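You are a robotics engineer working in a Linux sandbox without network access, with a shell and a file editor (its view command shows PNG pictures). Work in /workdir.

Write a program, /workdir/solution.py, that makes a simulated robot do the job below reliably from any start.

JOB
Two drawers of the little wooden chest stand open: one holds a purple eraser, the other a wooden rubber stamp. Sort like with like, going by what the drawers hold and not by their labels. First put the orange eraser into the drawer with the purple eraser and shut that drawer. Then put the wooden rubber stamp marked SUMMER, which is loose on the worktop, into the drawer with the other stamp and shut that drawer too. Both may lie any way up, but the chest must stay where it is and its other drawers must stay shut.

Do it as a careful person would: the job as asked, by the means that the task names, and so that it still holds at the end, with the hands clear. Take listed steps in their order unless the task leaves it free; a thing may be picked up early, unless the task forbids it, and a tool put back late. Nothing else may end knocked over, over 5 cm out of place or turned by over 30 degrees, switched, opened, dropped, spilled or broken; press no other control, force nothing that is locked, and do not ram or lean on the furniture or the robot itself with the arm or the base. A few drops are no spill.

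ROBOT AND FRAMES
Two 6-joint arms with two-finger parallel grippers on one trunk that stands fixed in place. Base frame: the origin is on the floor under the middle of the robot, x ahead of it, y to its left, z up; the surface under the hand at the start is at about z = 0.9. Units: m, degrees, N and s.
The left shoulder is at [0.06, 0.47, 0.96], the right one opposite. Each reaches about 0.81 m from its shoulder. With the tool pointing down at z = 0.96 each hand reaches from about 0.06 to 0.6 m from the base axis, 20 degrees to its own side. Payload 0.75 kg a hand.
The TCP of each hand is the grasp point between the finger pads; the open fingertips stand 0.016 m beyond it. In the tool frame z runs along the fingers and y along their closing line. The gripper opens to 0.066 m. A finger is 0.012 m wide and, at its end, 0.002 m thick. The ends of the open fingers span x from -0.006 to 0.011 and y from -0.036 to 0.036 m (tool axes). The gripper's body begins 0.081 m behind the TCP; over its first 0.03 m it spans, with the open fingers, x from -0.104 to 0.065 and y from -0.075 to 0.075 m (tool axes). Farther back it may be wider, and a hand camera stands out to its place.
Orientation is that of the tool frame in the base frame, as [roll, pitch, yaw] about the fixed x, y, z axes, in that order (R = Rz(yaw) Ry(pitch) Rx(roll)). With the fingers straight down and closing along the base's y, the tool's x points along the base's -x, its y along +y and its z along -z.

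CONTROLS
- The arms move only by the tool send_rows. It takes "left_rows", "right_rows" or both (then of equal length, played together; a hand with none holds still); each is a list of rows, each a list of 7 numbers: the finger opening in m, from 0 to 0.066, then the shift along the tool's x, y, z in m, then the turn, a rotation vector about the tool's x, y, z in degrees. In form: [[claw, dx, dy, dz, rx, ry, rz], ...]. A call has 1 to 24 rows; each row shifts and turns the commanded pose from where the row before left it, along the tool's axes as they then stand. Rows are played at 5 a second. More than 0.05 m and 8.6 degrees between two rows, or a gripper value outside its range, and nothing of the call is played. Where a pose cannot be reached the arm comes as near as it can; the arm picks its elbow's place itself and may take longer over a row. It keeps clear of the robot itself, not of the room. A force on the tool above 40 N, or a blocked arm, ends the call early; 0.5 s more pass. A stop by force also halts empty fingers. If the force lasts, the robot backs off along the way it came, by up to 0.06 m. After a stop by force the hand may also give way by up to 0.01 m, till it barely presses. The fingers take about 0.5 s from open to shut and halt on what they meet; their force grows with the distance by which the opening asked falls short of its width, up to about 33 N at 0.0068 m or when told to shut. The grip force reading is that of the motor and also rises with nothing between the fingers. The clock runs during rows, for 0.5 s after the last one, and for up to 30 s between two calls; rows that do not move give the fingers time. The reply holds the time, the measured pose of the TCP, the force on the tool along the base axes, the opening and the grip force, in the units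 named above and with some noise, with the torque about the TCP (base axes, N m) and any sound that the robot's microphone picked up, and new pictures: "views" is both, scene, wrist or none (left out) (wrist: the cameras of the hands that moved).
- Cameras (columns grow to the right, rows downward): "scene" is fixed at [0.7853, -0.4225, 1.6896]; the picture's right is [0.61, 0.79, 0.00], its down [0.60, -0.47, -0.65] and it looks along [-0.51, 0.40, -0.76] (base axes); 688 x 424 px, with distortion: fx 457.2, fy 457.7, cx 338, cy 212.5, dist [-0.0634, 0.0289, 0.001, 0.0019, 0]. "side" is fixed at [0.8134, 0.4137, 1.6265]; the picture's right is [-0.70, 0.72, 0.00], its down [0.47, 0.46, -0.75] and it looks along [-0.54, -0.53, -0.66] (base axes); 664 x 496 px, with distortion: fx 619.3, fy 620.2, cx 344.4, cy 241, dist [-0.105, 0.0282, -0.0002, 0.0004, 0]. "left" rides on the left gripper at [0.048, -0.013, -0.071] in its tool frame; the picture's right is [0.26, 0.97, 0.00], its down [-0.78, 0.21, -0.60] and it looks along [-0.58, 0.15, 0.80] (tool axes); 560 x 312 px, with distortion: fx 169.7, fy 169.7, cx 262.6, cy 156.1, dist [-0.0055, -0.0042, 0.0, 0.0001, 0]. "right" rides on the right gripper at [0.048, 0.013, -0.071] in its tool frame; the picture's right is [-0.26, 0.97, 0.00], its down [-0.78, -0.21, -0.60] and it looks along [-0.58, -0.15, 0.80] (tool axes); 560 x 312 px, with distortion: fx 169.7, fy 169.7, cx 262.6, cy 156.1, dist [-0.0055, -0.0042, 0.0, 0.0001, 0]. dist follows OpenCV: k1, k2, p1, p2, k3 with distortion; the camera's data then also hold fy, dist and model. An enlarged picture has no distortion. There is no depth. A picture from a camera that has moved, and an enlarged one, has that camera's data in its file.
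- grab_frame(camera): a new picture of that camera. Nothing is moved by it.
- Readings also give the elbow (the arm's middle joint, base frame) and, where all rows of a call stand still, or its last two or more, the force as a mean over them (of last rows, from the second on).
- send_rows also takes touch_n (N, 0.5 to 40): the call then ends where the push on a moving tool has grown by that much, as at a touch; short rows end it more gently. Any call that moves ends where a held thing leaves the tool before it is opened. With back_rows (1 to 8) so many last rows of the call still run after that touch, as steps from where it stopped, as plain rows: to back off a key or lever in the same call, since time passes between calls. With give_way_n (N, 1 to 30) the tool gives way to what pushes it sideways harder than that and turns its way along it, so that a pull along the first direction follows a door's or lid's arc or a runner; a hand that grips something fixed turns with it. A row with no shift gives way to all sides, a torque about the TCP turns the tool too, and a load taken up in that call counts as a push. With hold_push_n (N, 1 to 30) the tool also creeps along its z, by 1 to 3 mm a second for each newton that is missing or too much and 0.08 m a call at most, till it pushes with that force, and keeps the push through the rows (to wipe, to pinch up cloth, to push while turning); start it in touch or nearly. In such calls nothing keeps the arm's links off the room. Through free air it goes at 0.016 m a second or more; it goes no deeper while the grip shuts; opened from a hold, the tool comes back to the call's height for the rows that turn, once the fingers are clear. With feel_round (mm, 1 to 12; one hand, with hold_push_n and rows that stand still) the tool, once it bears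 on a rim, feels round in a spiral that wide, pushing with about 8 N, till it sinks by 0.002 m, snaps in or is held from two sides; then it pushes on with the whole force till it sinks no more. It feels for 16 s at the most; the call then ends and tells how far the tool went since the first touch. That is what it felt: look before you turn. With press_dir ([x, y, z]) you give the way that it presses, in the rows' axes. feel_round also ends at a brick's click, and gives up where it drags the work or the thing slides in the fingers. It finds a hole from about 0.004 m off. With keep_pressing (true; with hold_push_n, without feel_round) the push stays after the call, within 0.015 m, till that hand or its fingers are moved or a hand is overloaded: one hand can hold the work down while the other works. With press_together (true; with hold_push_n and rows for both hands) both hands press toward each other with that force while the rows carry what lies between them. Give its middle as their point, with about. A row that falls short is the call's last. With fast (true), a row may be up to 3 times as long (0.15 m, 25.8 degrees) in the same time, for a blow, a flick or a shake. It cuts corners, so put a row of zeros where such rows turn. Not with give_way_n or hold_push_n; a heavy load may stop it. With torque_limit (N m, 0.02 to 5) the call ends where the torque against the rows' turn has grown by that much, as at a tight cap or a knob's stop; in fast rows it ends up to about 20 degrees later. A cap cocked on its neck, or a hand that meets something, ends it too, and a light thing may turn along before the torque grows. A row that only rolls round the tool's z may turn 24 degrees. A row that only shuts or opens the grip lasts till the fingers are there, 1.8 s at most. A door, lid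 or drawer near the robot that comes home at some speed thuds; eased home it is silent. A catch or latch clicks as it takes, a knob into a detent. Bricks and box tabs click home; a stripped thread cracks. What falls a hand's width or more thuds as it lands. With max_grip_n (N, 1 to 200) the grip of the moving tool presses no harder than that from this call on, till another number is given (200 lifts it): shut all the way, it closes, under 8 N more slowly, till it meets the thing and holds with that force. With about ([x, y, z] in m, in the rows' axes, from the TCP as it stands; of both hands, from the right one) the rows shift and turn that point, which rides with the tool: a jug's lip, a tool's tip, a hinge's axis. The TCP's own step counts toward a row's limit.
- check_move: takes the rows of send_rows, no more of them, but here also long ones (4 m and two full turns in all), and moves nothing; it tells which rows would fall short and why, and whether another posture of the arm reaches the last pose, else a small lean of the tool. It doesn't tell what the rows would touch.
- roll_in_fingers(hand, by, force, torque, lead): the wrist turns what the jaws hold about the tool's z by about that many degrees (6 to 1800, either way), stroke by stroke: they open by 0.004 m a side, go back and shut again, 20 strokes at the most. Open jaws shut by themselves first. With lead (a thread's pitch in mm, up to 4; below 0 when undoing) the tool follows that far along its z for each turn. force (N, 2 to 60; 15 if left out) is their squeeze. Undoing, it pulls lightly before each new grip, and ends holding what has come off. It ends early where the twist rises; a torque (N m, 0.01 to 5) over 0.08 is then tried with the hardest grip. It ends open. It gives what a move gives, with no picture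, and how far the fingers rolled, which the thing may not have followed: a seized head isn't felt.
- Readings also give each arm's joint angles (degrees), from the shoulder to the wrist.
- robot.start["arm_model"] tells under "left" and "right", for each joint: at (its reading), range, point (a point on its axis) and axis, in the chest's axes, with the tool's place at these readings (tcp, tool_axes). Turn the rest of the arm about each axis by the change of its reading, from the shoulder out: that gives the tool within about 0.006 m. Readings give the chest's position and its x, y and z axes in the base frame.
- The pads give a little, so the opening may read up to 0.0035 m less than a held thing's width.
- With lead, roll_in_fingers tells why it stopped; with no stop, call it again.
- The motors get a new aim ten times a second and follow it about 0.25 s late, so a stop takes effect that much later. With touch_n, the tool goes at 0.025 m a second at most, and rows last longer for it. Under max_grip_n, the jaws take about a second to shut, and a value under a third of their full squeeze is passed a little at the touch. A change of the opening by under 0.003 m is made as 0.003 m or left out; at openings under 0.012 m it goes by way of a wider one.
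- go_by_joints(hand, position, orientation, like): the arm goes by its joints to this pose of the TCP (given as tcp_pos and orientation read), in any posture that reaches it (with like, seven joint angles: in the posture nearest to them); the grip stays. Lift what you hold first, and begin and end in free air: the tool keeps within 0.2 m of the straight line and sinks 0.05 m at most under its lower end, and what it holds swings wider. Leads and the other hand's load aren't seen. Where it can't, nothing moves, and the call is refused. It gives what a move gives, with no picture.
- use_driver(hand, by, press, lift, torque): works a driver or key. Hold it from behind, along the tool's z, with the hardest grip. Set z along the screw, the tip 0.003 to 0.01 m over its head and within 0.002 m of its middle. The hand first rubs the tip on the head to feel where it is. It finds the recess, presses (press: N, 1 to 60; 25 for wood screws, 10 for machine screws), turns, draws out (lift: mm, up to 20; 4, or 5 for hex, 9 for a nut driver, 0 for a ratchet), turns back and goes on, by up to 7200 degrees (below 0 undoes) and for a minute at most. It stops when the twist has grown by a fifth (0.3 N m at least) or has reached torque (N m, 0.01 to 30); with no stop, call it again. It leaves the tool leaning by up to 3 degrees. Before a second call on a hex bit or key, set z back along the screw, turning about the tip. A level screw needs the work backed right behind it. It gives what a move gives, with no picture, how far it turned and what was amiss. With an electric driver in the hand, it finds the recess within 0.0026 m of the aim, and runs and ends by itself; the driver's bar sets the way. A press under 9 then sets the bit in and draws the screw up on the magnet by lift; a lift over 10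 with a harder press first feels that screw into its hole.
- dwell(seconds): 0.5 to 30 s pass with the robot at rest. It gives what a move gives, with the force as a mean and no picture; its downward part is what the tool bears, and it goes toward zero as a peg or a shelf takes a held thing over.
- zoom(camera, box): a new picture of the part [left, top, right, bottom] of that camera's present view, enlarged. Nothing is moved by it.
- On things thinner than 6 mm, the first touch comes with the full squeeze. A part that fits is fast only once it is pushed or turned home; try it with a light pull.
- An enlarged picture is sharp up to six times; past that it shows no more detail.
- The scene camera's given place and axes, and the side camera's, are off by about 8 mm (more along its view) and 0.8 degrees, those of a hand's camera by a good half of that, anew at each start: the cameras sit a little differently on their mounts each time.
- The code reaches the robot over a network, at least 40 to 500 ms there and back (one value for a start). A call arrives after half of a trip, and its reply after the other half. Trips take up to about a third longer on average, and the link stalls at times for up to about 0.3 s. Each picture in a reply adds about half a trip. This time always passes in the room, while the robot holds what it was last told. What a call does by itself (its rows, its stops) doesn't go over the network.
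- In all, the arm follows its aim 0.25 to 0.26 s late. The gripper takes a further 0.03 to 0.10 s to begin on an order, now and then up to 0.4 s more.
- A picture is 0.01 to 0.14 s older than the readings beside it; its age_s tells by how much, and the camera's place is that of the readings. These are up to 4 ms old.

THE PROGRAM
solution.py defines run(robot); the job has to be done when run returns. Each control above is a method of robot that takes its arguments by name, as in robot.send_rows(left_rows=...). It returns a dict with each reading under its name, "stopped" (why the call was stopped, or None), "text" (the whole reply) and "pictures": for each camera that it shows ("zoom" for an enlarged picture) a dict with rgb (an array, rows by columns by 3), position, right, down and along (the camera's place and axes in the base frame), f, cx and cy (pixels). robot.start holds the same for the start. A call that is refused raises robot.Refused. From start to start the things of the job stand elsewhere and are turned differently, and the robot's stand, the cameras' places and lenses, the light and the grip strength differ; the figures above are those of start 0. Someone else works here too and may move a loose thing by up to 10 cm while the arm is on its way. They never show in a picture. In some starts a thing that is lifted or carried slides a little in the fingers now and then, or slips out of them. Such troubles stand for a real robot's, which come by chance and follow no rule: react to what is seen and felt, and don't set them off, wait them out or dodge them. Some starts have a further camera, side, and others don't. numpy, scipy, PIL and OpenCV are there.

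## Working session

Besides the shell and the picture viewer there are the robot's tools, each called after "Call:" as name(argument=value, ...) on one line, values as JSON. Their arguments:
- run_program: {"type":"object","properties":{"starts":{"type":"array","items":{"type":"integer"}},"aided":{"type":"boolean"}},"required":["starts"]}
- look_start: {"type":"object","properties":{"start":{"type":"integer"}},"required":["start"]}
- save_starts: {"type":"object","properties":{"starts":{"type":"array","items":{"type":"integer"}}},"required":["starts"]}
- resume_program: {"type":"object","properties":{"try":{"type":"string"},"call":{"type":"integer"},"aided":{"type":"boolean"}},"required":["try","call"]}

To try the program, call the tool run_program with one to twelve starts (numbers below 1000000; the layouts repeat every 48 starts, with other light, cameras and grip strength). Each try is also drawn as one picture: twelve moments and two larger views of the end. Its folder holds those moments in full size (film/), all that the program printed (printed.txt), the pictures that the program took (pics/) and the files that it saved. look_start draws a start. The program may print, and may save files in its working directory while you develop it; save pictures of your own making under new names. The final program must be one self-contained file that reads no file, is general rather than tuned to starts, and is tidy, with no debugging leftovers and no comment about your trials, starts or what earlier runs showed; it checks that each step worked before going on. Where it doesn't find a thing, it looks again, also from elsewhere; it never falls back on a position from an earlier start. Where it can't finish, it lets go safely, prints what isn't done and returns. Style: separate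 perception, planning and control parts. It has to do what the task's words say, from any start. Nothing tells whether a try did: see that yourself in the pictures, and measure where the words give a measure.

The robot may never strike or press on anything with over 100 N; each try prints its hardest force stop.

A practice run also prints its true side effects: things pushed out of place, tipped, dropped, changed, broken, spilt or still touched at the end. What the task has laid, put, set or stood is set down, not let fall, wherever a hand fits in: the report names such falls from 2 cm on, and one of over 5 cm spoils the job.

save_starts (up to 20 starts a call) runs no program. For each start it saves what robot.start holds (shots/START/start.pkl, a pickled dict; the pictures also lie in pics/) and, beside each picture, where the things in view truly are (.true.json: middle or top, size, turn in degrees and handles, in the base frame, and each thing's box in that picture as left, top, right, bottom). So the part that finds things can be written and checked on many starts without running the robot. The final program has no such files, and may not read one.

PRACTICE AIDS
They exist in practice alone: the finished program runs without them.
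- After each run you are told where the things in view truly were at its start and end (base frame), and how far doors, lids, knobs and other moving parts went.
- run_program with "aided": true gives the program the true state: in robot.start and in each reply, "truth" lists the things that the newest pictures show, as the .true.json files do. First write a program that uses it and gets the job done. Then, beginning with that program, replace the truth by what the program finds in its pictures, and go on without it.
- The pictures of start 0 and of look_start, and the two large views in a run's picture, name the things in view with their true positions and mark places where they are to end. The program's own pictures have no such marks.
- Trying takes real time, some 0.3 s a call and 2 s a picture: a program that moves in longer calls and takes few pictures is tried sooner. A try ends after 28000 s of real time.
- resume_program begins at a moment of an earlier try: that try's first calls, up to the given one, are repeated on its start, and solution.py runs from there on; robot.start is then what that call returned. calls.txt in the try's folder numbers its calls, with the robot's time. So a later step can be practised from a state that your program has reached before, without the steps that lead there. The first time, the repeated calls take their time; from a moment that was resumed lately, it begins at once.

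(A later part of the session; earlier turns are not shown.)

```bash
cd /workdir && cat parts/60_control.py
```

```text
# =============================================================================
# Control
# =============================================================================

class Arm:
    """Moves one arm by its joints, making up for their friction."""

    ROW_SHIFT, ROW_TURN, ROWS = 0.045, 8 * DEG, 24
    TRIM = 0.8 * DEG
    COMPLIANCE = 2.6 * MM                              # up or sideways, for each newton and each metre of reach

    def __init__(self, robot, hand):
        self.robot, self.hand = robot, hand
        self.nominal = Kinematics(robot.start, hand)   # as the robot reckons
        self.kinematics = Kinematics(robot.start, hand)  # as the pictures show
        self.side = np.sign(self.nominal.shoulder[1])
        self.trim = np.zeros(6)                        # what the last short moves have added to the lag
        self.opening = Gripper.OPEN
        self.note(robot.start)
        self.aim = self.joints

    def note(self, reply):
        self.reply = reply
        angles = Rotation.from_euler("xyz", reply[self.hand + "_orientation"], degrees=True)
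        self.joints = self.nominal.inverse(pose(reply[self.hand + "_tcp_pos"], angles.as_matrix()))
        self.width = reply[self.hand + "_grip_width"]

    @property
    def tool(self):
        return self.kinematics.forward(self.joints)

    def lag(self, joints, sense):
        """Each joint's reading less its aim once it has moved this way: friction holds it back, weight pulls it down."""
        outward = self.nominal.forward(joints)[:2, 2] @ [np.cos(joints[0]), np.sin(joints[0])]
        weight = np.cos(joints[1]) + 0.91 * np.cos(joints[1] - joints[2]) + 0.22 * outward
        rising = [-0.14, -0.32 - 1.47 * weight, 0.04, -0.17, -0.17, -0.17]
        falling = [0.14, 0.57 - 0.56 * weight, 0.81, 0.17, 0.17, 0.17]
        return np.where(sense > 0, rising, falling) * DEG + self.trim

    def steps(self, start, end, shift_limit, turn_limit):
        """Equal steps of the joints from start to end, none longer than the limits."""
        poses = self.nominal.forward(np.linspace(start, end, 9))
        longest = np.max([gap(a, b) for a, b in zip(poses, poses[1:])], axis=0) * 8
        swing = self.nominal.upper * np.abs(end - start)[:3].max()
        count = int(max(longest[0] / shift_limit, swing / shift_limit, longest[1] / turn_limit)) + 1
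        return list(np.linspace(start, end, count + 1)[1:])

    def play(self, aims, rest):
        """Sends the rows that take the motors through these aims and then rest."""
        path = [self.aim]
        for aim in aims:
            path += self.steps(path[-1], aim, self.ROW_SHIFT, self.ROW_TURN)
        path += [path[-1]] * rest
        poses = self.nominal.forward(np.array(path))
        moves = inverse(poses[:-1]) @ poses[1:]
        rows = np.c_[np.full(len(moves), self.opening), moves[:, :3, 3], log_rotation(moves[:, :3, :3]) / DEG]
        for k in range(0, len(rows), self.ROWS):
            self.note(self.robot.send_rows(**{self.hand + "_rows": rows[k:k + self.ROWS].tolist()}))
            self.aim = path[min(k + self.ROWS, len(rows))]
            if self.reply["stopped"]:
                self.aim = self.joints - (self.lag(self.joints, 1) + self.lag(self.joints, -1)) / 2
                raise Setback(f"the {self.hand} arm {self.reply['stopped'].split(';')[0]}")
            if np.abs(self.joints - self.aim).max() > 8 * DEG:
                raise Setback(f"the {self.hand} arm didn't follow")

    def reset_aim(self):
        """Makes the commanded pose known, by commanding the present one outright. Only in free air."""
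        position, orientation = (self.reply[self.hand + name] for name in ("_tcp_pos", "_orientation"))
        self.aim = self.joints
        try:
            self.note(self.robot.go_by_joints(hand=self.hand, position=position, orientation=orientation))
        except self.robot.Refused as refusal:
            print(f"The {self.hand} arm keeps its aim: {refusal}")

    def follow(self, path, step=0.03):
        """Goes through these joint positions in rows of this length, leading each joint by its lag."""
        at, aims, sense = self.joints, [self.aim], np.zeros(6)
        self.trim *= np.exp(-gap(self.nominal.forward(at), self.nominal.forward(path[-1]))[0] / 0.04)
        for goal in path:
            moving = np.abs(goal - at) > 0.06 * DEG
            sense = np.where(moving, np.sign(goal - at), sense)
            slack = np.abs(at - self.lag(at, sense) - aims[-1])[moving].max(initial=0)
            for joints in [at] * bool(slack > 0.5 * DEG) + self.steps(at, goal, step, step / 0.03 * 7 * DEG):
                aims.append(np.where(moving, joints - self.lag(joints, sense), aims[-1]))
            at = np.where(moving, goal, at)
        self.play(aims[1:], 1)
        error = (self.joints - self.aim - self.lag(self.joints, sense)) * (sense != 0)
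        self.trim = np.clip(self.trim + 0.7 * error, -self.TRIM, self.TRIM)

    def line(self, tool, step=0.01):
        """Goes to a pose in a straight line."""
        start = self.tool
        count = int(gap(start, tool)[0] / 0.012) + 1
        joints = self.kinematics.inverse(np.array([blend(start, tool, (k + 1) / count) for k in range(count)]))
        if self.kinematics.room(joints).min() < -6:
            raise Setback(f"the {self.hand} arm can't reach")
        self.follow(joints, step)
        if self.miss(tool) > 9 * MM:
            raise Setback(f"something holds the {self.hand} hand back")

    def push(self, start, end, force, step):
        """Goes from one pose to another while bearing on something with about this force."""
        reach = (end[:3, 3] - self.nominal.shoulder) * [1, 1, 0]
        give = pose(self.COMPLIANCE * np.linalg.norm(reach) * (force - unit(reach) * (unit(reach) @ force)))
        first, last = (self.kinematics.inverse(give @ tool) for tool in (start, end))
        self.trim = np.zeros(6)
        first, last = (joints - self.lag(joints, last - first) for joints in (first, last))
        self.play(self.steps(self.aim, first, 3 * step, 2 * DEG) + self.steps(first, last, step, 2 * DEG), 2)

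    def miss(self, tool):
        """How far the fingertips are from where this pose has them, with height counting less."""
        error = carry(self.tool, Gripper.TIP[None]) - carry(tool, Gripper.TIP[None])
        return np.linalg.norm(error * [1, 1, 0.6])

    def settle(self, tool, within):
        for _ in range(5):
            if self.miss(tool) < within:
                break
            self.line(tool)

    def grip(self, opening):
        self.opening = opening
        self.play([], 4)
```

```bash
cd /workdir && sed -n 1,330p parts/70_job.py
```

```text
# =============================================================================
# The job
# =============================================================================

class Hold:
    """A thing in a hand. held is its pose in the tool frame, and taken what that was at first."""

    def __init__(self, arm, thing, frame, roll):
        self.arm, self.thing, self.grasp = arm, thing, Grasp(thing, roll)
        self.held = self.taken = inverse(arm.tool) @ frame

    @property
    def grip(self):
        """The tool's pose in the thing's frame, turned as for the grasp."""
        return inverse(self.held @ self.grasp.roll)

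    @property
    def frame(self):
        return self.arm.tool @ self.held

    def is_gripped(self):
        return -5 * MM < self.arm.width - 2 * self.grasp.half[1] < 4 * MM


class Job:
    WORKTOP = (0.15, 0.72)
    TRIES = 12

    def __init__(self, robot):
        self.refused = robot.Refused
        self.arms = {hand: Arm(robot, hand) for hand in HANDS}
        self.cameras = {hand: HandCamera(robot, arm) for hand, arm in self.arms.items()}
        self.fixed = [FixedCamera(robot, name) for name in robot.start["pictures"] if name not in HANDS]
        self.chest = self.chest_at_first = None
        self.residents = {}                            # what lay in the drawers: its column, its pose in the chest's frame
        self.places = {}                               # the pose of each loose thing that is known to lie somewhere
        self.handled = set()                           # the things that a hand has had
        self.misses = 0                                # sightings that were of no use; other cameras then look first
        self.clutter = None
        self.hold = None
        self.active = None                             # the arm that isn't parked
        self.way_back = []                             # poses that lead it out of a tight place, the last one first

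    # ---- moving ----

    def things(self, without=None):
        """The things whose places are known, with their poses."""
        residents = [(thing, self.chest.frame @ local) for thing, (_, local) in self.residents.items()]
        return residents + [(thing, frame) for thing, frame in self.places.items() if thing is not without]

    def room(self, without=None):
        return Room(self.chest, self.things(without), self.clutter)

    def travel(self, arm, tool, without=None):
        """Takes an arm through free air, after parking the other one."""
        if self.active not in (None, arm):
            self.park()
        load = np.zeros((0, 3))
        if self.hold:
            load = carry(self.hold.held, box_frame_points(self.hold.thing.box(), 8 * MM))
        route = plan_route(arm.kinematics, self.room(without), arm.joints, arm.kinematics.inverse(tool),
                           max(arm.opening, arm.width), load)
        if route is None:
            raise Setback("no free way was found")
        self.active = arm
        arm.follow(route, 0.02 if self.hold else 0.035)

    def park(self):
        if self.active:
            self.travel(self.active, pose(self.active.nominal.shoulder + [0.2, 0, 0.2]) @ turn("y", -10) @ DOWN)
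            self.active = None

    def enter(self, arm, tool, step=0.01):
        """Goes straight into a tight place, and remembers the way back."""
        self.way_back.append(arm.tool)
        arm.line(tool, step)

    def withdraw(self):
        while self.way_back:
            self.active.line(self.way_back.pop())

    def point_at(self, target, distance, lean, azimuth, arms=None):
        """Brings a hand's camera to look at a place; gives the camera."""
        plans = {arm: plan_look(arm.kinematics, self.room(), target, distance, lean, azimuth)
                 for arm in arms or self.arms.values()}
        arm = max(plans, key=lambda arm: plans[arm][0] + 2 * (arm is self.active))
        if plans[arm][0] < -20:
            raise Setback("no hand can look there")
        arm.opening = Gripper.OPEN
        self.travel(arm, plans[arm][1])
        return self.cameras[arm.hand]

    def persist(self, step, *arguments):
        """Tries a step till it works, getting clear after each setback."""
        for attempt in range(self.TRIES):
            try:
                if attempt:
                    self.recover()
                return step(attempt, *arguments)
            except (Setback, self.refused) as setback:
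                print(f"Trying again: {setback}.")
                reason = setback
        raise Failure(reason)

    def recover(self):
        if self.hold and not self.hold.is_gripped():
            self.hold = None
        if self.active:
            self.withdraw()
            self.active.reset_aim()

    # ---- looking ----

    def prepare(self, arm):
        """Finds the hand's camera on its mount, with the fingers held up against the room's far side."""
        self.active = arm
        arm.reset_aim()
        for azimuth in (-20, 0, -35, 20):
            arm.opening = Gripper.OPEN
            self.travel(arm, shift(0.45, 0.33 * arm.side, 1.2) @ turn("z", azimuth * arm.side) @ turn("y", -65) @ DOWN)
            if self.cameras[arm.hand].find_mount():
                break
        self.park()

    def viewpoints(self, skip=0):
        """Cameras to search with, one after the other: the fixed ones, then the hands' from several places.

        The first few are put off to the end.
        """
        places = [((0.42, y, TABLE_Z), 0.27, 28, 0) for y in (0.1, -0.2, 0.4, -0.55, 0.7)]
        if self.chest:
            before = carry(self.chest.frame, [(-0.06, 0, 0)])[0]
            places = [(before, 0.2, 55, azimuth) for azimuth in (0, 50, -50)] + places
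        sources = self.fixed + places
        for source in sources[skip:] + sources[:skip]:
            try:
                if source in self.fixed:
                    self.park()
                yield source if source in self.fixed else self.point_at(*source)
            except Setback:
                self.recover()

    def survey(self):
        for camera in self.viewpoints():
            self.chest = find_chest(camera)
            if self.chest:
                break
        else:
            raise Failure("the chest wasn't found")
        self.chest_at_first = self.chest.frame
        self.persist(self.inspect)

    def glance(self, attempt, things):
        """Notes what the fixed cameras show of these things, and of anything else that lies before the chest."""
        self.park()
        for camera in self.fixed[::-1]:
            for thing in things:
                frame = None if thing in self.places else self.search_worktop(camera, thing, 0.45)
                if frame is not None:
                    self.places[thing] = frame
        camera = self.fixed[0]
        register(camera, camera.look(self.chest.corners(0.04)), self.chest)
        self.clutter = find_clutter(camera.look(), self.chest)

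    def inspect(self, attempt):
        """Sees how far the drawers stand out and what they hold."""
        middle = carry(self.chest.frame, [(-0.03, Chest.COLUMNS[np.argsort(self.chest.out)[1:]].mean(), 0.08)])[0]
        camera = self.point_at(middle, 0.15, (47, 40, 55)[attempt % 3], (0, 25, -25, 0)[attempt % 4])
        view = camera.look(self.chest.corners(0.02))
        if not register(camera, view, self.chest):
            raise Setback("the chest doesn't show well")
        outs = [drawer_out(view, self.chest, column) for column in range(3)]
        self.chest.out = [old if new is None else new for old, new in zip(self.chest.out, outs)]
        view = camera.look(np.concatenate([self.chest.corners(0.01, k) for k in np.argsort(self.chest.out)[1:]]))
        register(camera, view, self.chest)
        residents = find_residents(view, self.chest)
        if not residents:
            raise Setback("what the drawers hold doesn't show well")
        self.residents = {thing: (column, inverse(self.chest.frame) @ frame) for thing, (column, frame) in residents.items()}

    def search_worktop(self, camera, thing, reach):
        """Looks for a thing on the worktop, this far to either side of the chest; gives its pose or None."""
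        register(camera, camera.look(self.chest.corners(0.04)), self.chest)
        area = (self.WORKTOP, self.chest.frame[1, 3] + np.array([-reach, reach]))
        return find_thing(camera, camera.look(), thing, self.chest, area, TABLE_Z)

    def drawer_views(self, column):
        """Views into an open drawer from above and from either side, one after the other."""
        for lean, azimuth in ((12, 0), (35, 60), (35, -60)):
            camera = self.point_at(self.chest.corners(0, column).mean(0), 0.12, lean, azimuth)
            view = camera.look(self.chest.corners(0.025, column))
            if register(camera, view, self.chest):
                yield view

    def sightings(self, thing):
        """What look after look shows of a thing: from where the hand is, about the chest, in the drawers, all over."""
        if self.active:
            yield self.search_worktop(self.cameras[self.active.hand], thing, 0.45)
        for reach in (0.45, 0.9):
            for count, camera in enumerate(self.viewpoints(self.misses // 2 % 5), 1):
                yield self.search_worktop(camera, thing, reach)
                if count == len(self.fixed) and thing in self.handled:
                    for column, _ in self.residents.values():
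                        yield find_tumbled(list(self.drawer_views(column)), thing, self.chest, column, self.things())

    def locate(self, thing):
        for frame in self.sightings(thing):
            if frame is not None:
                return frame
        raise Failure(f"the {thing.name} wasn't found")

    def sight(self, camera, thing, loose):
        """Looks again at a thing from close by, and at the chest if that is near."""
        frame = self.places.pop(thing)
        if Room(self.chest).distance(frame[None], thing.corners)[0] < 50:
            register(camera, camera.look(self.chest.corners(0.02)), self.chest)
        frame = find_again(camera, thing, self.chest, frame, loose)
        if frame is None:
            self.misses += 1
            raise Setback(f"the {thing.name} isn't where it was")
        self.places[thing] = frame

    def check_grip(self):
        if not self.hold.is_gripped():
            raise Setback(f"the {self.hold.thing.name} isn't in the hand")

    def look_past_hold(self, points):
        """Corrects the holding arm by the chest's edges about these points; tells whether they were found."""
        camera = self.cameras[self.hold.arm.hand]
        view = camera.look(points)
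        return register(camera, view, self.chest, view.behind(self.hold.frame, [self.hold.thing.box(2 * MM)]))

    def watch_hold(self):
        """Looks at the held thing; gives how far it is seen to have slid in the fingers."""
        self.check_grip()
        hold, camera = self.hold, self.cameras[self.hold.arm.hand]
        view = camera.look(carry(hold.frame, box_corners(hold.thing.box(0.015))))
        held = find_held(camera, view, hold.thing, [hold.held, hold.taken], view.behind(self.chest.frame, self.chest.solids()))
        if held is None:
            return 0
        slid = np.linalg.norm(carry(held, hold.thing.corners) - carry(hold.held, hold.thing.corners), axis=1).max()
        hold.held = held
        return slid

    # ---- picking and putting ----

    def berth(self, resident, half):
        column, local = self.residents[resident]
        return Berth(self.chest, column, carry(local, resident.corners), half)

    def best_arm(self, plan):
        """The plan of the arm that scores best, followed by that arm."""
        return max(((*plan(arm.kinematics), arm) for arm in self.arms.values()), key=lambda result: result[0])

    def choose_grasp(self, thing):
        """The way to take a thing that suits how it lies."""
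        frame, room = self.places[thing], self.room(thing)
        grasps = [Grasp(thing, roll, (18 if on_worktop(frame) else 8) * MM) for roll in thing.uprights(frame)]
        scores = [self.best_arm(lambda kinematics: plan_taking(kinematics, room, grasp, frame @ grasp.roll))[0] for grasp in grasps]
        return grasps[np.argmax(scores)]

    def plan_pick(self, thing, resident, grasp, may_stage):
        """The arm and the grasp's row for the next move of a thing, and where to set it down first, if at all.

        Gives None if no hand can take it where it lies.
        """
        frame, room, berth = self.places[thing] @ grasp.roll, self.room(thing), self.berth(resident, grasp.half)
        score, row, arm = self.best_arm(lambda kinematics: plan_stowing(kinematics, room, grasp, berth, frame))
        if score < 2.5 and (may_stage or score < -3):
            ideal, last_row, last_arm = self.best_arm(lambda kinematics: plan_stowing(kinematics, room, grasp, berth, None))

            def staging(kinematics):
                def more(x, frames):
                    grips = grasp.tools(x)
                    taking = grasp.either_way(kinematics, room, np.broadcast_to(frame, grips.shape), grips)[0]
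                    again = grasp.either_way(last_arm.kinematics, room, frames, grasp.tools(last_row[None]))[0]
                    return taking + again - grasp.cost(x)
                return plan_staging(kinematics, room, self.chest, grasp, grasp.tools, grasp.bounds, more)

            if ideal < -3:
                raise Failure(f"no hand can take the {thing.name} to its drawer")
            if ideal > score + 0.8:
                value, spot, staging_row, staging_arm = self.best_arm(staging)
                if value > (-9 if score < -3 else min(score - ideal, -3)):
                    return staging_arm, staging_row, spot
        return (arm, row, None) if score >= -3 else None

    def approach(self, arm, thing, tool):
        """Goes straight to a thing, looking at it on the way. tool gives the goal by what is known of it."""
        camera = self.cameras[arm.hand]
        self.travel(arm, backed(tool(), STAND_OFF))
        self.sight(camera, thing, 8)
        self.enter(arm, backed(tool(), 0.028), 0.015)
        arm.settle(backed(tool(), 0.028), 2 * MM)
        self.sight(camera, thing, 2)
        self.enter(arm, tool(), 0.006)
        arm.settle(tool(), 1.5 * MM)

    def pick(self, thing, arm, grasp, row):
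        roll, room, grip = grasp.roll, self.room(thing), grasp.tools(row[None])
        planned, flip = grasp.either_way(arm.kinematics, room, (self.places[thing] @ roll)[None], grip)

        def tool():
            frame = self.places[thing] @ roll @ flip
            if grasp.on_level(arm.kinematics, room, frame, frame @ grip)[0] < planned[0] - 3:
                raise Setback(f"the {thing.name} lies otherwise than it seemed to")
            return (frame @ grip)[0]

        arm.opening = grasp.opening
        self.approach(arm, thing, tool)
        arm.grip(0)
        self.handled.add(thing)
        hold = Hold(arm, thing, self.places.pop(thing), roll @ flip[0])
        if not hold.is_gripped():
            arm.grip(grasp.opening)
            raise Setback(f"the fingers missed the {thing.name}")
        self.hold = hold
        clearances, ways = grasp.ways_out(room, (hold.frame @ hold.grasp.roll)[None], arm.tool[None])
        drawn_out = shift(z=3 * MM) @ pose(0.06 * ways[np.argmax(np.minimum(clearances[:, 0], [9, 8, 7])), 0]) @ arm.tool
        self.way_back = [drawn_out, blend(shift(z=3 * MM) @ arm.tool, drawn_out, 0.1)]
        self.withdraw()

    def drag(self, thing, grasp):
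        """Draws a thing that the fingers can't get round out from the chest, by pressing on its top."""
        frame, room = self.places[thing] @ grasp.roll, self.room(thing)
        score, grip, way, arm = self.best_arm(lambda kinematics: plan_drag(kinematics, room, self.chest, grasp, frame))
        if score < -14 or not on_worktop(frame):
            del self.places[thing]
            self.misses += 1
            raise Setback(f"no hand can get at the {thing.name}")
```

```bash
cd /workdir && sed -n 330,700p parts/70_job.py
```

```text
            raise Setback(f"no hand can get at the {thing.name}")

        def tool():
            pressing = self.places[thing] @ grasp.roll @ grip
            if room.hand(pressing[None], 0)[0] < min(room.hand((frame @ grip)[None], 0)[0] - 2, 4):
                raise Setback(f"the {thing.name} lies otherwise than it seemed to")
            return shift(z=2 * MM) @ pressing

        arm.opening = 0
        self.approach(arm, thing, tool)
        start, force = shift(z=-2 * MM) @ tool(), -7 * UP
        self.places[thing] = way @ self.places[thing]
        arm.push(shift(z=2 * MM) @ start, start, force, 2 * MM)
        arm.push(start, way @ start, force, 5 * MM)
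        self.way_back = [backed(shift(z=0.01) @ arm.tool, 0.04), shift(z=0.01) @ arm.tool]
        self.withdraw()
        self.sight(self.cameras[arm.hand], thing, 8)

    def let_go(self, opening):
        hold, self.hold = self.hold, None
        hold.arm.grip(opening)
        self.places[hold.thing] = hold.frame
        self.withdraw()

    def set_down(self, spot=None):
        """Sets the held thing down on the free worktop."""
        hold, arm, grasp = self.hold, self.hold.arm, self.hold.grasp
        if spot is None:
            spot = plan_staging(arm.kinematics, self.room(), self.chest, grasp, lambda x: hold.grip, [], lambda x, f: 0)[1]
        self.travel(arm, backed(spot @ hold.grip, 0.05))
        self.watch_hold()
        self.look_past_hold(None)
        tool = shift(z=2.5 * MM) @ spot @ hold.grip
        self.enter(arm, tool, 0.006)
        arm.settle(tool, 2 * MM)
        self.let_go(grasp.opening)
        self.places[hold.thing] = spot @ inverse(grasp.roll)

    def lower(self, berth, row):
        """Lowers the held thing to its place in a drawer, looking at every stage; tells whether it got there.

        If the thing slides in the fingers, the hand goes back up.
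        """
        hold, arm = self.hold, self.hold.arm
        drawer, rise = self.chest.corners(0.025, berth.column), berth.rise(berth.poses(row[None]))[0]
        over_rim = rise - 13 * MM
        for height, step, within in ((rise, 0.01, 3 * MM), (over_rim, 0.005, 1.1 * MM), (over_rim / 2, 0.005, 1.3 * MM),
                                     (0, 0.005, 1.3 * MM)):
            arm.line(berth.tool(row, height, hold.grip), step)
            self.way_back[1:] = [shift(z=rise - height) @ arm.tool]
            if height > 0 and self.watch_hold() > 2.5 * MM:
                arm.line(self.way_back.pop())
                return False
            if not self.look_past_hold(drawer) and height >= over_rim:
                raise Setback("the drawer doesn't show well")
            arm.settle(berth.tool(row, height, hold.grip), within)
            if arm.miss(berth.tool(row, height, hold.grip)) > 4 * MM:
                raise Setback("the hand didn't come to its place at the drawer")
        self.check_grip()
        return True

    def put_in(self, resident):
        """Takes the held thing over the resident's drawer from the front, lowers it and lets go."""
        hold, arm, row = self.hold, self.hold.arm, None
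        berth = self.berth(resident, hold.grasp.half)
        self.watch_hold()
        for _ in range(6):
            score, row = plan_release(arm.kinematics, self.room(), berth, hold.grip, row)
            if score < -2:
                break
            if not self.way_back:
                self.travel(arm, shift(-0.08) @ berth.tool(row, berth.rise(berth.poses(row[None]))[0] + 0.01, hold.grip))
                self.way_back = [arm.tool]
                self.watch_hold()
                self.look_past_hold(self.chest.corners(0.025, berth.column))
            if self.lower(berth, row):
                del self.way_back[0]
                return self.let_go(berth.release)
        self.withdraw()
        self.set_down()
        raise Setback(f"the {hold.thing.name} sat badly in the hand")

    def look_after_release(self, thing, column):
        """Looks how a thing has come to lie that was let go in a drawer."""
        frame = self.places.pop(thing)
        flat = shift(*frame[:2, 3], TABLE_Z + Chest.FLOOR) @ turn("z", heading(frame))
        guesses = [shift(z=-7 * MM) @ frame] + [flat @ thing.resting(rest) for rest in thing.rests]
        for view in self.drawer_views(column):
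            frame = find_in_drawer(view, thing, self.chest, guesses, ((8, 8, 8), (4, 4, 3)), self.things())
            if frame is not None:
                self.places[thing] = frame
                return

    def fetch(self, thing, resident, may_stage):
        """Takes a thing into a hand, or else moves it to where it is easier to take."""
        grasp = self.choose_grasp(thing)
        plan = self.plan_pick(thing, resident, grasp, may_stage)
        if plan is None:
            return self.drag(thing, grasp)
        arm, row, spot = plan
        self.pick(thing, arm, grasp, row)
        if spot is not None:
            self.set_down(spot)

    def stow(self, attempt, thing, resident):
        column = self.residents[resident][0]
        for round_ in range(5):
            if self.hold:
                self.put_in(resident)
                self.look_after_release(thing, column)
            if thing not in self.places:
                self.places[thing] = self.locate(thing)
            if self.chest.holds(column, carry(self.places[thing], box_corners(thing.box(-0.6 * MM)))):
                return
            self.fetch(thing, resident, may_stage=round_ == 0)
        raise Setback(f"the {thing.name} isn't in its drawer")

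    # ---- shutting ----

    def measure_drawer(self, column):
        """Looks how far a drawer stands out."""
        front = carry(self.chest.frame, [(-self.chest.out[column], Chest.COLUMNS[column], Chest.KNOB_Z)])[0]
        for lean, azimuth in ((42, 0), (52, 30), (52, -30)):
            camera = self.point_at(front, 0.09, lean, azimuth)
            if follow_chest(camera, camera.look(self.chest.corners(0.02)), self.chest, column):
                view = camera.look(self.chest.corners(0.01, column))
                follow_chest(camera, view, self.chest, column)
                out = drawer_out(view, self.chest, column)
                if out is not None:
                    self.chest.out[column] = out
                    return out
        raise Setback("the drawer's front doesn't show well")

    def take_knob(self, column):
        """Grips a drawer's knob; gives the arm."""
        plans = {arm: plan_push(arm.kinematics, self.chest, column, Chest.KNOB_OPENING) for arm in self.arms.values()}
        arm = max(plans, key=lambda arm: plans[arm][0] + 0.5 * (arm is self.active))
        if plans[arm][0] < -3:
            raise Failure("no hand can take the drawer's knob")
        camera, grip = self.cameras[arm.hand], shift(-self.chest.out[column]) @ plans[arm][1]
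        arm.opening = Chest.KNOB_OPENING
        self.travel(arm, backed(self.chest.frame @ grip, 0.04))
        if not register(camera, camera.look(self.chest.corners(0.02)), self.chest):
            raise Setback("the chest doesn't show well")
        self.enter(arm, self.chest.frame @ grip)
        arm.settle(self.chest.frame @ grip, 1.5 * MM)
        arm.grip(0)
        if abs(arm.width - 2 * Chest.KNOB_RADIUS) > 4 * MM:
            arm.grip(Chest.KNOB_OPENING)
            raise Setback("the fingers missed the knob")
        return arm

    def push_home(self, arm, column, moment):
        """Pushes a drawer home by its gripped knob, in strokes. The chest is light, so the hand bears down on it,
        with a moment about its front edge that is too small to tip it."""
        start, out, lead = self.chest.frame, self.chest.out[column], 0
        home = shift(out) @ inverse(start) @ arm.tool
        watchers = [camera for camera in self.fixed if register(camera, camera.look(self.chest.corners(0.03)), self.chest)]
        watcher = (watchers + [self.cameras[arm.hand]])[0]

        def tool(out):
            return self.chest.frame @ shift(-out) @ home

        def force(ahead, down):
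            return self.chest.frame[:3, :3] @ [ahead, 0, -down]

        for _ in range(12):
            goal = max(out - 0.02, 6 * MM) if out > 9 * MM else -1.5 * MM
            down = min(moment / (out + 0.013), 12)
            arm.push(tool(out - lead), tool(goal - lead), force(3.5, down), 4 * MM if goal > 0 else 0.6 * MM)
            follow_chest(watcher, watcher.look(self.chest.corners(0.03)), self.chest, column)
            out = self.chest.out[column] = max(home[0, 3] - (inverse(self.chest.frame) @ arm.tool)[0, 3], 0)
            slid = (inverse(start) @ self.chest.frame)[0, 3]
            if slid > 8 * MM:
                arm.push(tool(out), tool(out + slid), force(-2, 0), 2 * MM)
                raise Setback("the chest slid with the drawer")
            if goal < 0 and out < 1 * MM:
                break
            lead = np.clip(lead + out - goal, -4 * MM, 4 * MM)
        arm.push(tool(out - lead - 0.5 * MM), tool(out - lead - 0.6 * MM), force(2, 0), 1 * MM)

    def shut(self, attempt, column):
        if attempt == 0 or self.measure_drawer(column) > Chest.SHUT:
            if gap(self.chest.frame, self.chest_at_first)[0] > 0.03:
                raise Failure("the drawer can't be shut without moving the chest")
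            arm = self.take_knob(column)
            try:
                self.push_home(arm, column, min(0.5 + 0.1 * attempt, 0.8))
            finally:
                arm.grip(Chest.KNOB_OPENING)
                self.way_back = [backed(arm.tool, 0.04)]
            self.withdraw()
            if self.measure_drawer(column) > Chest.SHUT:
                raise Setback("the drawer isn't shut")

    # ---- the whole ----

    def run(self):
        steps = [(ORANGE_ERASER, PURPLE_ERASER), (LOOSE_STAMP, OTHER_STAMP)]
        left = [text for thing, resident in steps
                for text in (f"put the {thing.name} with the {resident.name}", f"shut the {resident.name}'s drawer")]
        try:
            for arm in self.arms.values():
                self.prepare(arm)
            self.survey()
            for k, (thing, resident) in enumerate(steps):
                self.persist(self.glance, [loose for loose, _ in steps[k:]])
                self.persist(self.stow, thing, resident)
                print("Done:", left.pop(0))
                self.places.clear()
                self.persist(self.shut, self.residents.pop(resident)[0])
                print("Done:", left.pop(0))
        except (Failure, Setback, self.refused) as failure:
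            print(f"Giving up, as {failure}. Not done: {'; '.join(left)}.")
        try:
            self.persist(self.finish)
        except Failure as failure:
            print(f"The hands aren't parked, as {failure}.")

    def finish(self, attempt):
        self.recover()
        if self.hold:
            self.set_down()
        self.park()


def run(robot):
    Job(robot).run()
```

```bash
cd /workdir && cat parts/10_geometry.py parts/20_models.py parts/25_kinematics.py
```

```text
"""Sorts the eraser and the stamp into the chest's open drawers and shuts them.

Parts: geometry, models, perception, planning, control, the job.
Lengths are in m and poses are 4x4 matrices. Angles are in radians, except for those given to turn().
"""
import cv2
import numpy as np
from scipy.linalg import block_diag
from scipy.ndimage import map_coordinates
from scipy.spatial.transform import Rotation

MM = 1e-3
DEG = np.pi / 180
HANDS = ("left", "right")
TABLE_Z = 0.9
UP = np.array([0.0, 0.0, 1.0])


class Setback(Exception):
    """A step didn't work this time, and may be tried again."""


class Failure(Exception):
    """A step could not be done."""


# =============================================================================
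# Geometry
# =============================================================================

def unit(v):
    v = np.asarray(v, float)
    return v / np.maximum(np.linalg.norm(v, axis=-1, keepdims=True), 1e-12)


def exp_rotation(vector):
    vector = np.asarray(vector, float)
    return Rotation.from_rotvec(vector.reshape(-1, 3)).as_matrix().reshape(vector.shape + (3,))


def log_rotation(matrix):
    return Rotation.from_matrix(matrix).as_rotvec()


def pose(position=(0, 0, 0), rotation=np.eye(3)):
    """The pose, or stack of poses, with this position and rotation."""
    position, rotation = np.asarray(position, float), np.asarray(rotation, float)
    result = np.zeros(np.broadcast_shapes(position.shape[:-1], rotation.shape[:-2]) + (4, 4))
    result[..., :3, :3], result[..., :3, 3], result[..., 3, 3] = rotation, position, 1
    return result


def turn(axis, degrees):
    """The pose, or stack of poses, that turns about the axis "x", "y" or "z"."""
    angle = np.asarray(degrees, float)[..., None] * DEG
    return pose(rotation=exp_rotation(angle * np.eye(3)["xyz".index(axis)]))


def shift(x=0.0, y=0.0, z=0.0):
    return pose(np.stack(np.broadcast_arrays(x, y, z), -1))


def inverse(frame):
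    return np.linalg.inv(frame)


def carry(frame, points):
    """Points given in a frame (or in each of a stack of frames), in the frame's parent."""
    return np.asarray(points) @ np.swapaxes(frame[..., :3, :3], -1, -2) + frame[..., None, :3, 3]


def heading(frame):
    """The direction of the frame's x axis seen from above, in degrees."""
    return np.arctan2(frame[..., 1, 0], frame[..., 0, 0]) / DEG


def gap(a, b):
    """The distance and the angle between two poses."""
    return np.linalg.norm(a[:3, 3] - b[:3, 3]), np.linalg.norm(log_rotation(a[:3, :3].T @ b[:3, :3]))


def blend(a, b, share):
    """The pose that lies this share of the way from a to b."""
    rotation = a[:3, :3] @ exp_rotation(share * log_rotation(a[:3, :3].T @ b[:3, :3]))
    return pose(a[:3, 3] + share * (b[:3, 3] - a[:3, 3]), rotation)


def twist_between(a, b):
    """The twist (rotation vector, shift of the origin) that takes the pose a to a pose b near it."""
    rotation = log_rotation(b[:3, :3] @ a[:3, :3].T)
    return np.r_[rotation, b[:3, 3] - a[:3, 3] + np.cross(a[:3, 3], rotation)]


def twisted(frame, twist):
    """The pose that a small twist takes this one to."""
    position = frame[:3, 3] + twist[3:] + np.cross(twist[:3], frame[:3, 3])
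    return pose(position, exp_rotation(twist[:3]) @ frame[:3, :3])


def twist_map(frame):
    """The matrix that gives twists in a frame as twists in its parent."""
    rotation = frame[:3, :3]
    return np.block([[rotation, np.zeros((3, 3))], [np.cross(frame[:3, 3], rotation.T).T, rotation]])


def freedom(frame, turns, shifts):
    """Ways in which something may be off, as twists: the spreads about a frame's axes (degrees) and along them (mm)."""
    return twist_map(frame) * np.r_[np.multiply(turns, DEG), np.multiply(shifts, MM)]


def ramp(values, zero, one):
    return np.clip((values - zero) / (one - zero), 0, 1)


def shrunk(box, margin):
    """A box [low corner, high corner], or a stack of boxes, less a margin on every side."""
    return np.asarray(box) + np.array([[1], [-1]]) * margin


def box_corners(box):
    return np.stack(np.meshgrid(*np.transpose(box), indexing="ij"), -1).reshape(-1, 3)


def box_frame_points(box, step):
    """Points along the twelve edges of a box."""
    low, high = np.asarray(box, float)
    axes = [np.linspace(a, b, int((b - a) / step) + 2) for a, b in zip(low, high)]
    grid = np.stack(np.meshgrid(*axes), -1).reshape(-1, 3)
    return grid[((grid == low) | (grid == high)).sum(1) >= 2]


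def box_grid(box, counts):
    """Points spread through a box."""
    axes = [np.linspace(a, b, count) for a, b, count in zip(*box, counts)]
    return np.stack(np.meshgrid(*axes), -1).reshape(-1, 3)


def ray_depth(origin, rays, boxes):
    """How many of its lengths each ray goes before it enters one of the boxes."""
    if not len(boxes):
        return np.full(len(rays), np.inf)
    rays = np.where(np.abs(rays) < 1e-12, 1e-12, rays)
    crossings = (np.asarray(boxes)[None] - origin) / rays[:, None, None]
    enter, leave = crossings.min(2).max(-1), crossings.max(2).min(-1)
    return np.where((enter < leave) & (leave > 0), enter, np.inf).min(1)


def box_distance(points, boxes):
    """The distance of each point from the nearest box, below zero inside one."""
    points = np.asarray(points, np.float32)
    nearest = np.full(points.shape[:-1], np.inf, np.float32)
    for low, high in np.asarray(boxes, np.float32):
        x, y, z = (np.abs(points[..., k] - (low[k] + high[k]) / 2) - (high[k] - low[k]) / 2 for k in range(3))
        outside = np.sqrt(np.maximum(x, 0) ** 2 + np.maximum(y, 0) ** 2 + np.maximum(z, 0) ** 2)
        nearest = np.minimum(nearest, outside + np.minimum(np.maximum(np.maximum(x, y), z), 0))
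    return nearest


# =============================================================================
# Models: the shapes of the chest, the things and the hand
# =============================================================================

class Shape:
    """Solid boxes and the straight edges that show on them.

    An edge is (start, end, lit) or (start, end, lit, radius). lit points from the edge into the
    brighter face, and is zero where that isn't known. A rounded edge is given by its axis, with lit
    pointing into the body; it shows only in the outline.
    A mark is (quality, start, end, across): a border on a face, with more of a quality (see View) one step across it
    than one step back.
    """

    def __init__(self, boxes, edges, step, marks=()):
        self.boxes = np.array(boxes, float).reshape(-1, 2, 3)
        self.marks = [(quality, np.linspace(start, end, 16)[:, None] + np.outer([0.5, 1, 1.5, -0.5, -1, -1.5], across))
                      for quality, start, end, across in marks]
        rows = []
        for start, end, lit, *radius in edges:
            span = np.subtract(end, start)
            count = max(2, int(np.linalg.norm(span) / step))
            rows += [[*(start + span * (k + 0.5) / count), *unit(span), *unit(lit), sum(radius)] for k in range(count)]
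        self.points, self.tangents, self.lit, self.radii = np.split(np.array(rows), [3, 6, 9], axis=1)

    def seen_from(self, eye):
        """The edge points that show from this place, with their tangents and lit sides."""
        outward = unit(np.cross(self.tangents, self.points - eye))
        outward *= -np.sign((outward * self.lit).sum(1, keepdims=True))
        points = self.points + self.radii * outward
        lit = np.where(self.radii > 0, -outward, self.lit)
        keep = ray_depth(eye, points - eye, shrunk(self.boxes, 0.2 * MM)) > 1
        keep &= (lit * self.lit).sum(1) >= 0.7 * (self.radii[:, 0] > 0)
        return points[keep], self.tangents[keep], lit[keep]


def rounded_edges(box, radius):
    """The twelve edges of a box with rounded edges."""
    core = shrunk(box, radius)
    corners = box_corners(core)
    return [(a, b, np.sign(core.mean(0) - a) * (a == b), radius)
            for i, a in enumerate(corners) for b in corners[:i] if (a == b).sum() == 2]


def box_edges(box):
    """The twelve edges of a box whose top is its brightest face."""
    (x0, y0, z0), (x1, y1, z1) = box
    ring = [(x0, y0), (x1, y0), (x1, y1), (x0, y1)]
    edges = []
    for a, b in zip(ring, ring[1:] + ring[:1]):
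        inward = unit([a[1] - b[1], b[0] - a[0], 0])
        edges += [((*a, z1), (*b, z1), inward), ((*a, z0), (*b, z0), UP), ((*a, z0), (*a, z1), (0, 0, 0))]
    return edges


def rectangle_marks(quality, half_x, half_y, z, across):
    """The four borders of a level rectangle, given in mm, that has more of a quality inside."""
    ring = np.array([(-half_x, -half_y, z), (half_x, -half_y, z), (half_x, half_y, z), (-half_x, half_y, z)]) * MM
    return [(quality, 0.9 * a + 0.1 * b, 0.1 * a + 0.9 * b, across * MM * np.cross(UP, unit(b - a)))
            for a, b in zip(ring, np.roll(ring, -1, 0))]


class Chest:
    """The chest. Its frame lies mid-front at its foot, with x into it and z up."""

    BODY = np.array([[0, -120, 0], [110, 120, 104]]) * MM
    COLUMNS = np.array([-78.67, 0.0, 78.67]) * MM      # the drawers' middles along y
    HALF, WALL, TRAVEL, LENGTH = 36 * MM, 3 * MM, 75 * MM, 102 * MM
    BOTTOM, FLOOR, RIM, CEILING = 55 * MM, 58 * MM, 98 * MM, 100 * MM
    SHUT, KNOB_OPENING = 1.5 * MM, 34 * MM             # how far a shut drawer may stand out; the fingers round a knob
    LABEL_HALF, LABEL_Z = 22 * MM, np.array([82, 94]) * MM
    ROW_PITCH, KNOB_Z, KNOB_RADIUS, KNOB_LENGTH = 50 * MM, 70 * MM, 7 * MM, 17 * MM

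    def __init__(self, frame, out):
        self.frame = frame
        self.out = list(out)                           # how far each top drawer stands out

    def with_out(self, column, out):
        return Chest(self.frame, self.out[:column] + [out] + self.out[column + 1:])

    def corners(self, margin=0.0, column=None):
        """The corners of the whole chest, or of a top drawer when open, in the base frame."""
        box = np.array([(-self.TRAVEL, *self.BODY[0, 1:]), self.BODY[1]])
        if column is not None:
            box = self.with_out(column, self.TRAVEL).drawer_box(column)
        return carry(self.frame, box_corners(shrunk(box, -margin)))

    def drawer_box(self, column):
        """The part of a top drawer that stands out."""
        y = self.COLUMNS[column]
        return np.array([(-self.out[column], y - self.HALF, self.BOTTOM), (0, y + self.HALF, self.RIM)])

    def drawer_boards(self, column):
        y, front = self.COLUMNS[column], -self.out[column]
        back, inner = front + self.LENGTH, self.HALF - self.WALL
        return [((front, y - self.HALF, self.BOTTOM), (front + self.WALL, y + self.HALF, self.RIM)),
                ((front, y - self.HALF, self.BOTTOM), (back, y - inner, self.RIM)),
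                ((front, y + inner, self.BOTTOM), (back, y + self.HALF, self.RIM)),
                ((front, y - self.HALF, self.BOTTOM), (back, y + self.HALF, self.FLOOR))]

    def knob_box(self, column, top_row=True):
        y, r = self.COLUMNS[column], self.KNOB_RADIUS
        front, z = (-self.out[column], self.KNOB_Z) if top_row else (0, self.KNOB_Z - self.ROW_PITCH)
        return (front - self.KNOB_LENGTH, y - r, z - r), (front, y + r, z + r)

    def drawer_edges(self, column):
        y, front = self.COLUMNS[column], -self.out[column]
        if self.out[column] < 4 * MM:
            return self.front_edges(y, front, 0)
        w, i, behind, rim, low = self.HALF, self.HALF - self.WALL, front + self.WALL, self.RIM, self.BOTTOM
        edges = [((front, y - w, rim), (front, y + w, rim), (1, 0, 0)),
                 ((behind, y - i, rim), (behind, y + i, rim), (-1, 0, 0)),
                 ((front, y - w, low), (front, y + w, low), UP)]
        for s in (-1, 1):
            edges += [((front, y + s * w, rim), (0, y + s * w, rim), (0, -s, 0)),
                      ((behind, y + s * i, rim), (0, y + s * i, rim), (0, s, 0)),
                      ((front, y + s * w, low), (0, y + s * w, low), UP),
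                      ((front, y + s * w, low), (front, y + s * w, rim), (0, 0, 0))]
        return edges

    def front_edges(self, y, x, drop):
        w, low, top = self.HALF, self.BOTTOM - drop, self.RIM - drop
        return [((x, y - w, top), (x, y + w, top), -UP), ((x, y - w, low), (x, y + w, low), UP),
                ((x, y - w, low), (x, y - w, top), (0, 1, 0)), ((x, y + w, low), (x, y + w, top), (0, -1, 0))]

    def solids(self, hollow=False):
        """Its boxes. Hollow, its body is the top board alone."""
        boxes = [np.array([(*self.BODY[0, :2], self.CEILING), self.BODY[1]]) if hollow else self.BODY]
        for column in range(3):
            boxes += [self.knob_box(column), self.knob_box(column, top_row=False)]
            if self.out[column] > 1 * MM:
                boxes += self.drawer_boards(column)
        return boxes

    def holds(self, column, points):
        """Whether these points lie inside a top drawer, low enough for it to shut."""
        x, y, z = carry(inverse(self.frame), points).T
        inside = x.min() > -self.out[column] - MM and np.abs(y - self.COLUMNS[column]).max() < self.HALF + MM
        return inside and self.BOTTOM - MM < z.min() and z.max() < self.CEILING - MM

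    def shape(self):
        edges = box_edges(self.BODY)
        for column, y in enumerate(self.COLUMNS):
            edges += self.drawer_edges(column) + self.front_edges(y, 0, self.ROW_PITCH)
        return Shape(self.solids(), edges, 5 * MM)


class Thing:
    """A small block. Its frame lies in its middle, with x along its length."""

    ROUNDING = 2 * MM

    def __init__(self, name, half, shape, rolls, coloured, colour):
        self.name, self.half, self.shape = name, np.array(half) * MM, shape
        self.rests = [turn("x", roll) for roll in rolls]               # the ways in which it can lie
        self.coloured, self.colour = np.array(coloured) * MM, colour   # the part that it is known by
        self.symmetric = self.coloured[:, 0].mean() == 0               # whether its two ends look alike
        self.corners = box_corners(self.box())

    def box(self, margin=0.0):
        return shrunk([-self.half, self.half], -margin)

    def resting(self, turned):
        """This turn of it, raised so that it just touches the height zero."""
        return shift(z=-carry(turned, self.corners)[:, 2].min()) @ turned

    def uprights(self, frame):
        """The turns about its length that bring its y near to level and its z not far below."""
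        rolls = turn("x", np.arange(4) * 90)
        _, y, z = (frame @ rolls)[:, 2, :3].T
        return rolls[(np.abs(y) < 0.75) & (z > -0.5)]


def eraser_shape(colour):
    sleeve = np.array([[-29.8, -11.1, -6], [8.3, 11.1, 6]]) * MM
    rubber = np.array([[-31, -11, -5.9], [31, 11, 5.9]]) * MM
    bare = np.array([[7, -11, -5.9], [31, 11, 5.9]]) * MM
    edges = [(start, end, (0, 0, 0)) for start, end, _ in box_edges(sleeve)]
    edges += [edge for edge in rounded_edges(bare, 2 * MM) if max(edge[0][0], edge[1][0]) > 20 * MM]
    edges += [edge for edge in rounded_edges(rubber, 2 * MM) if max(edge[0][0], edge[1][0]) < 0]
    lip = np.array([(8.3, -11.1, -6), (8.3, 11.1, -6), (8.3, 11.1, 6), (8.3, -11.1, 6)]) * MM
    marks = []
    for a, b in zip(lip, np.roll(lip, -1, 0)):
        marks += [(quality, 0.8 * a + 0.2 * b, 0.2 * a + 0.8 * b, (-3 * MM, 0, 0)) for quality in ("glow", "ink")]
        marks += [("glow", p - (4 * MM, 0, 0), p - (34 * MM, 0, 0), 2.5 * MM * unit(q - p)) for p, q in ((a, b), (b, a))]
    if colour == "purple":
        middle = sleeve.mean(0)
        marks = [(colour, a + middle, b + middle, across) for _, a, b, across in rectangle_marks(colour, 19, 11, 6, 2)]
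    return Shape([sleeve, shrunk(rubber, 0.6 * MM)], edges, 1.7 * MM, marks)


def stamp_shape():
    wood = np.array([[-27, -14, -8.8], [27, 14, 13]]) * MM
    rubber = np.array([[-25, -12, -13], [25, 12, -8.8]]) * MM
    label = np.array([[-22.75, -9.9, 0], [22.75, 9.9, 13]]) * MM
    text = rectangle_marks("ink", 18.8, 5.5, 13, 1.7)
    edges = rounded_edges(wood, 2.5 * MM) + box_edges(label)[::6] + [(a, b, -across) for _, a, b, across in text[1::2]]
    sole = rectangle_marks("red", 25, 12, -13, 2.5)
    band = [("red", start, end, -1.8 * MM * UP) for _, start, end, _ in rectangle_marks("red", 25, 12, -8.8, 0)]
    return Shape([shrunk(wood, 0.75 * MM), rubber], edges, 1.7 * MM, text + sole + band)


SLEEVE, BLOCK = [[-29, -10, -5], [8, 10, 5]], [[-26, -13, -8], [26, 13, 12]]
ORANGE_ERASER = Thing("orange eraser", (31, 11, 6), eraser_shape("orange"), (0, 90), SLEEVE, "orange")
PURPLE_ERASER = Thing("purple eraser", (31, 11, 6), eraser_shape("purple"), (0,), SLEEVE, "purple")
LOOSE_STAMP = Thing("SUMMER stamp", (27, 14, 13), stamp_shape(), (0, 90, 180, 270), BLOCK, "wood")
OTHER_STAMP = Thing("other stamp", (27, 14, 13), stamp_shape(), (0,), BLOCK, "wood")


class Gripper:
    """The hand's shape in the tool frame."""

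    OPEN, TIP, EYE = 0.066, np.array([3.3, 0, 16]) * MM, np.array([48, 0, -71]) * MM
    BODY = np.array([[[-35, -76, -112], [28, 76, -81]], [[-104, -25, -145], [-60, 25, -95]],
                     [[-121, -25, -145], [-104, 25, -112]], [[33, -26, -92], [65, 26, -65]],
                     [[-30, -30, -215], [30, 30, -112]]]) * MM

    @staticmethod
    def section(opening, side, back):
        """The corners of a finger's cross-section this many mm from its tip: inner then outer, for low then high x."""
        x = (-1.6 - 0.362 * min(back, 70), 8.2 + 0.196 * back if back < 56 else 31)
        y = (0.099 * back, 1.7 + min(0.449 * back, 28))
        return np.array([(a * MM, side * (opening / 2 + b * MM), Gripper.TIP[2] - back * MM) for a in x for b in y])

    @staticmethod
    def hulls(opening):
        return [np.concatenate([Gripper.section(opening, side, back) for back in part])
                for side in (-1, 1) for part in ((0, 55), (55, 62, 85))]

    @staticmethod
    def finger_points(opening):
        backs = [*range(0, 48, 4), 50, 56, 64, 74, 86]
        return np.concatenate([Gripper.section(opening, side, back) for side in (-1, 1) for back in backs])

    @staticmethod
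    def outline(opening):
        """The fingers' edges as the hand's own camera sees them against something bright."""
        edges = []
        for side in (-1, 1):
            tip, near, far = (Gripper.section(opening, side, back) for back in (0, 40, 50))
            edges += [(tip[3], near[3], (0, side, 0)), (tip[0], far[0], (-1, 0, 0)),
                      (tip[0], tip[2], (0, -side, 0)), (tip[2], tip[3], (1, 0, 0))]
        return Shape([], edges, 1 * MM)


class Kinematics:
    """An arm. Its joints: heading, the upper arm's rise, the elbow's bend, and the wrist's roll, pitch and roll."""

    LOW = np.array([-170, 14, 13, -130, 14, -170]) * DEG
    HIGH = np.array([170, 170, 160, 130, 124, 170]) * DEG
    AXES = "zyyxyx"
    SIGNS = np.array([1, -1, 1, 1, 1, 1])

    def __init__(self, start, hand):
        model = start["arm_model"][hand]
        points = np.r_[model["point"], [model["tcp"]]] @ np.array(start["chest axes"]) + start["chest position"]
        self.shoulder = points[1]
        self.upper, self.fore, self.hand = np.linalg.norm(points[[3, 5, 7]] - points[[1, 3, 5]], axis=1)
        self.end = shift(self.hand) @ turn("y", 90)
        self.error = np.zeros(9)                       # to be added to the joints' readings and the shoulder's place

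    def links(self, joints):
        """The frame of each joint, once it has turned."""
        frame, frames, joints = pose(self.shoulder + self.error[6:]), [], joints + self.error[:6]
        for k, length in enumerate((0, 0, self.upper, self.fore, 0, 0)):
            frame = frame @ shift(length) @ turn(self.AXES[k], self.SIGNS[k] * joints[..., k] / DEG)
            frames.append(frame)
        return frames

    def forward(self, joints):
        return self.links(joints)[-1] @ self.end

    def twists(self, joints):
        """The twist of the tool for each part of the error, as columns."""
        frames = self.links(joints)
        axes = np.array([sign * f[:3, "xyz".index(axis)] for f, axis, sign in zip(frames, self.AXES, self.SIGNS)])
        return np.c_[np.r_[axes.T, np.cross([f[:3, 3] for f in frames], axes).T], np.eye(6)[:, 3:]]

    def inverse(self, tool):
        """The joints for a pose or a stack of poses. Out of reach, the elbow's bend is below zero."""
        wrist = tool @ inverse(self.end)
        x, y, z = np.moveaxis(wrist[..., :3, 3] - self.shoulder - self.error[6:], -1, 0)
        cosine = (x * x + y * y + z * z - self.upper ** 2 - self.fore ** 2) / (2 * self.upper * self.fore)
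        bend = np.arccos(np.clip(cosine, -1, 1))
        azimuth = np.arctan2(y, x)
        rise = np.arctan2(z, np.hypot(x, y)) + np.arctan2(self.fore * np.sin(bend), self.upper + self.fore * np.cos(bend))
        m = turn("y", (rise - bend) / DEG) @ turn("z", -azimuth / DEG) @ wrist
        joints = [azimuth, rise, bend - np.maximum(cosine - 1, 0), np.arctan2(m[..., 1, 0], -m[..., 2, 0]),
                  np.arccos(np.clip(m[..., 0, 0], -1, 1)), np.arctan2(m[..., 0, 1], m[..., 0, 2])]
        return np.stack(joints, -1) - self.error[:6]

    def room(self, joints):
        """How far the joints are from their nearest limit, in degrees; below zero past it."""
        return np.minimum(joints - self.LOW, self.HIGH - joints).min(-1) / DEG
```

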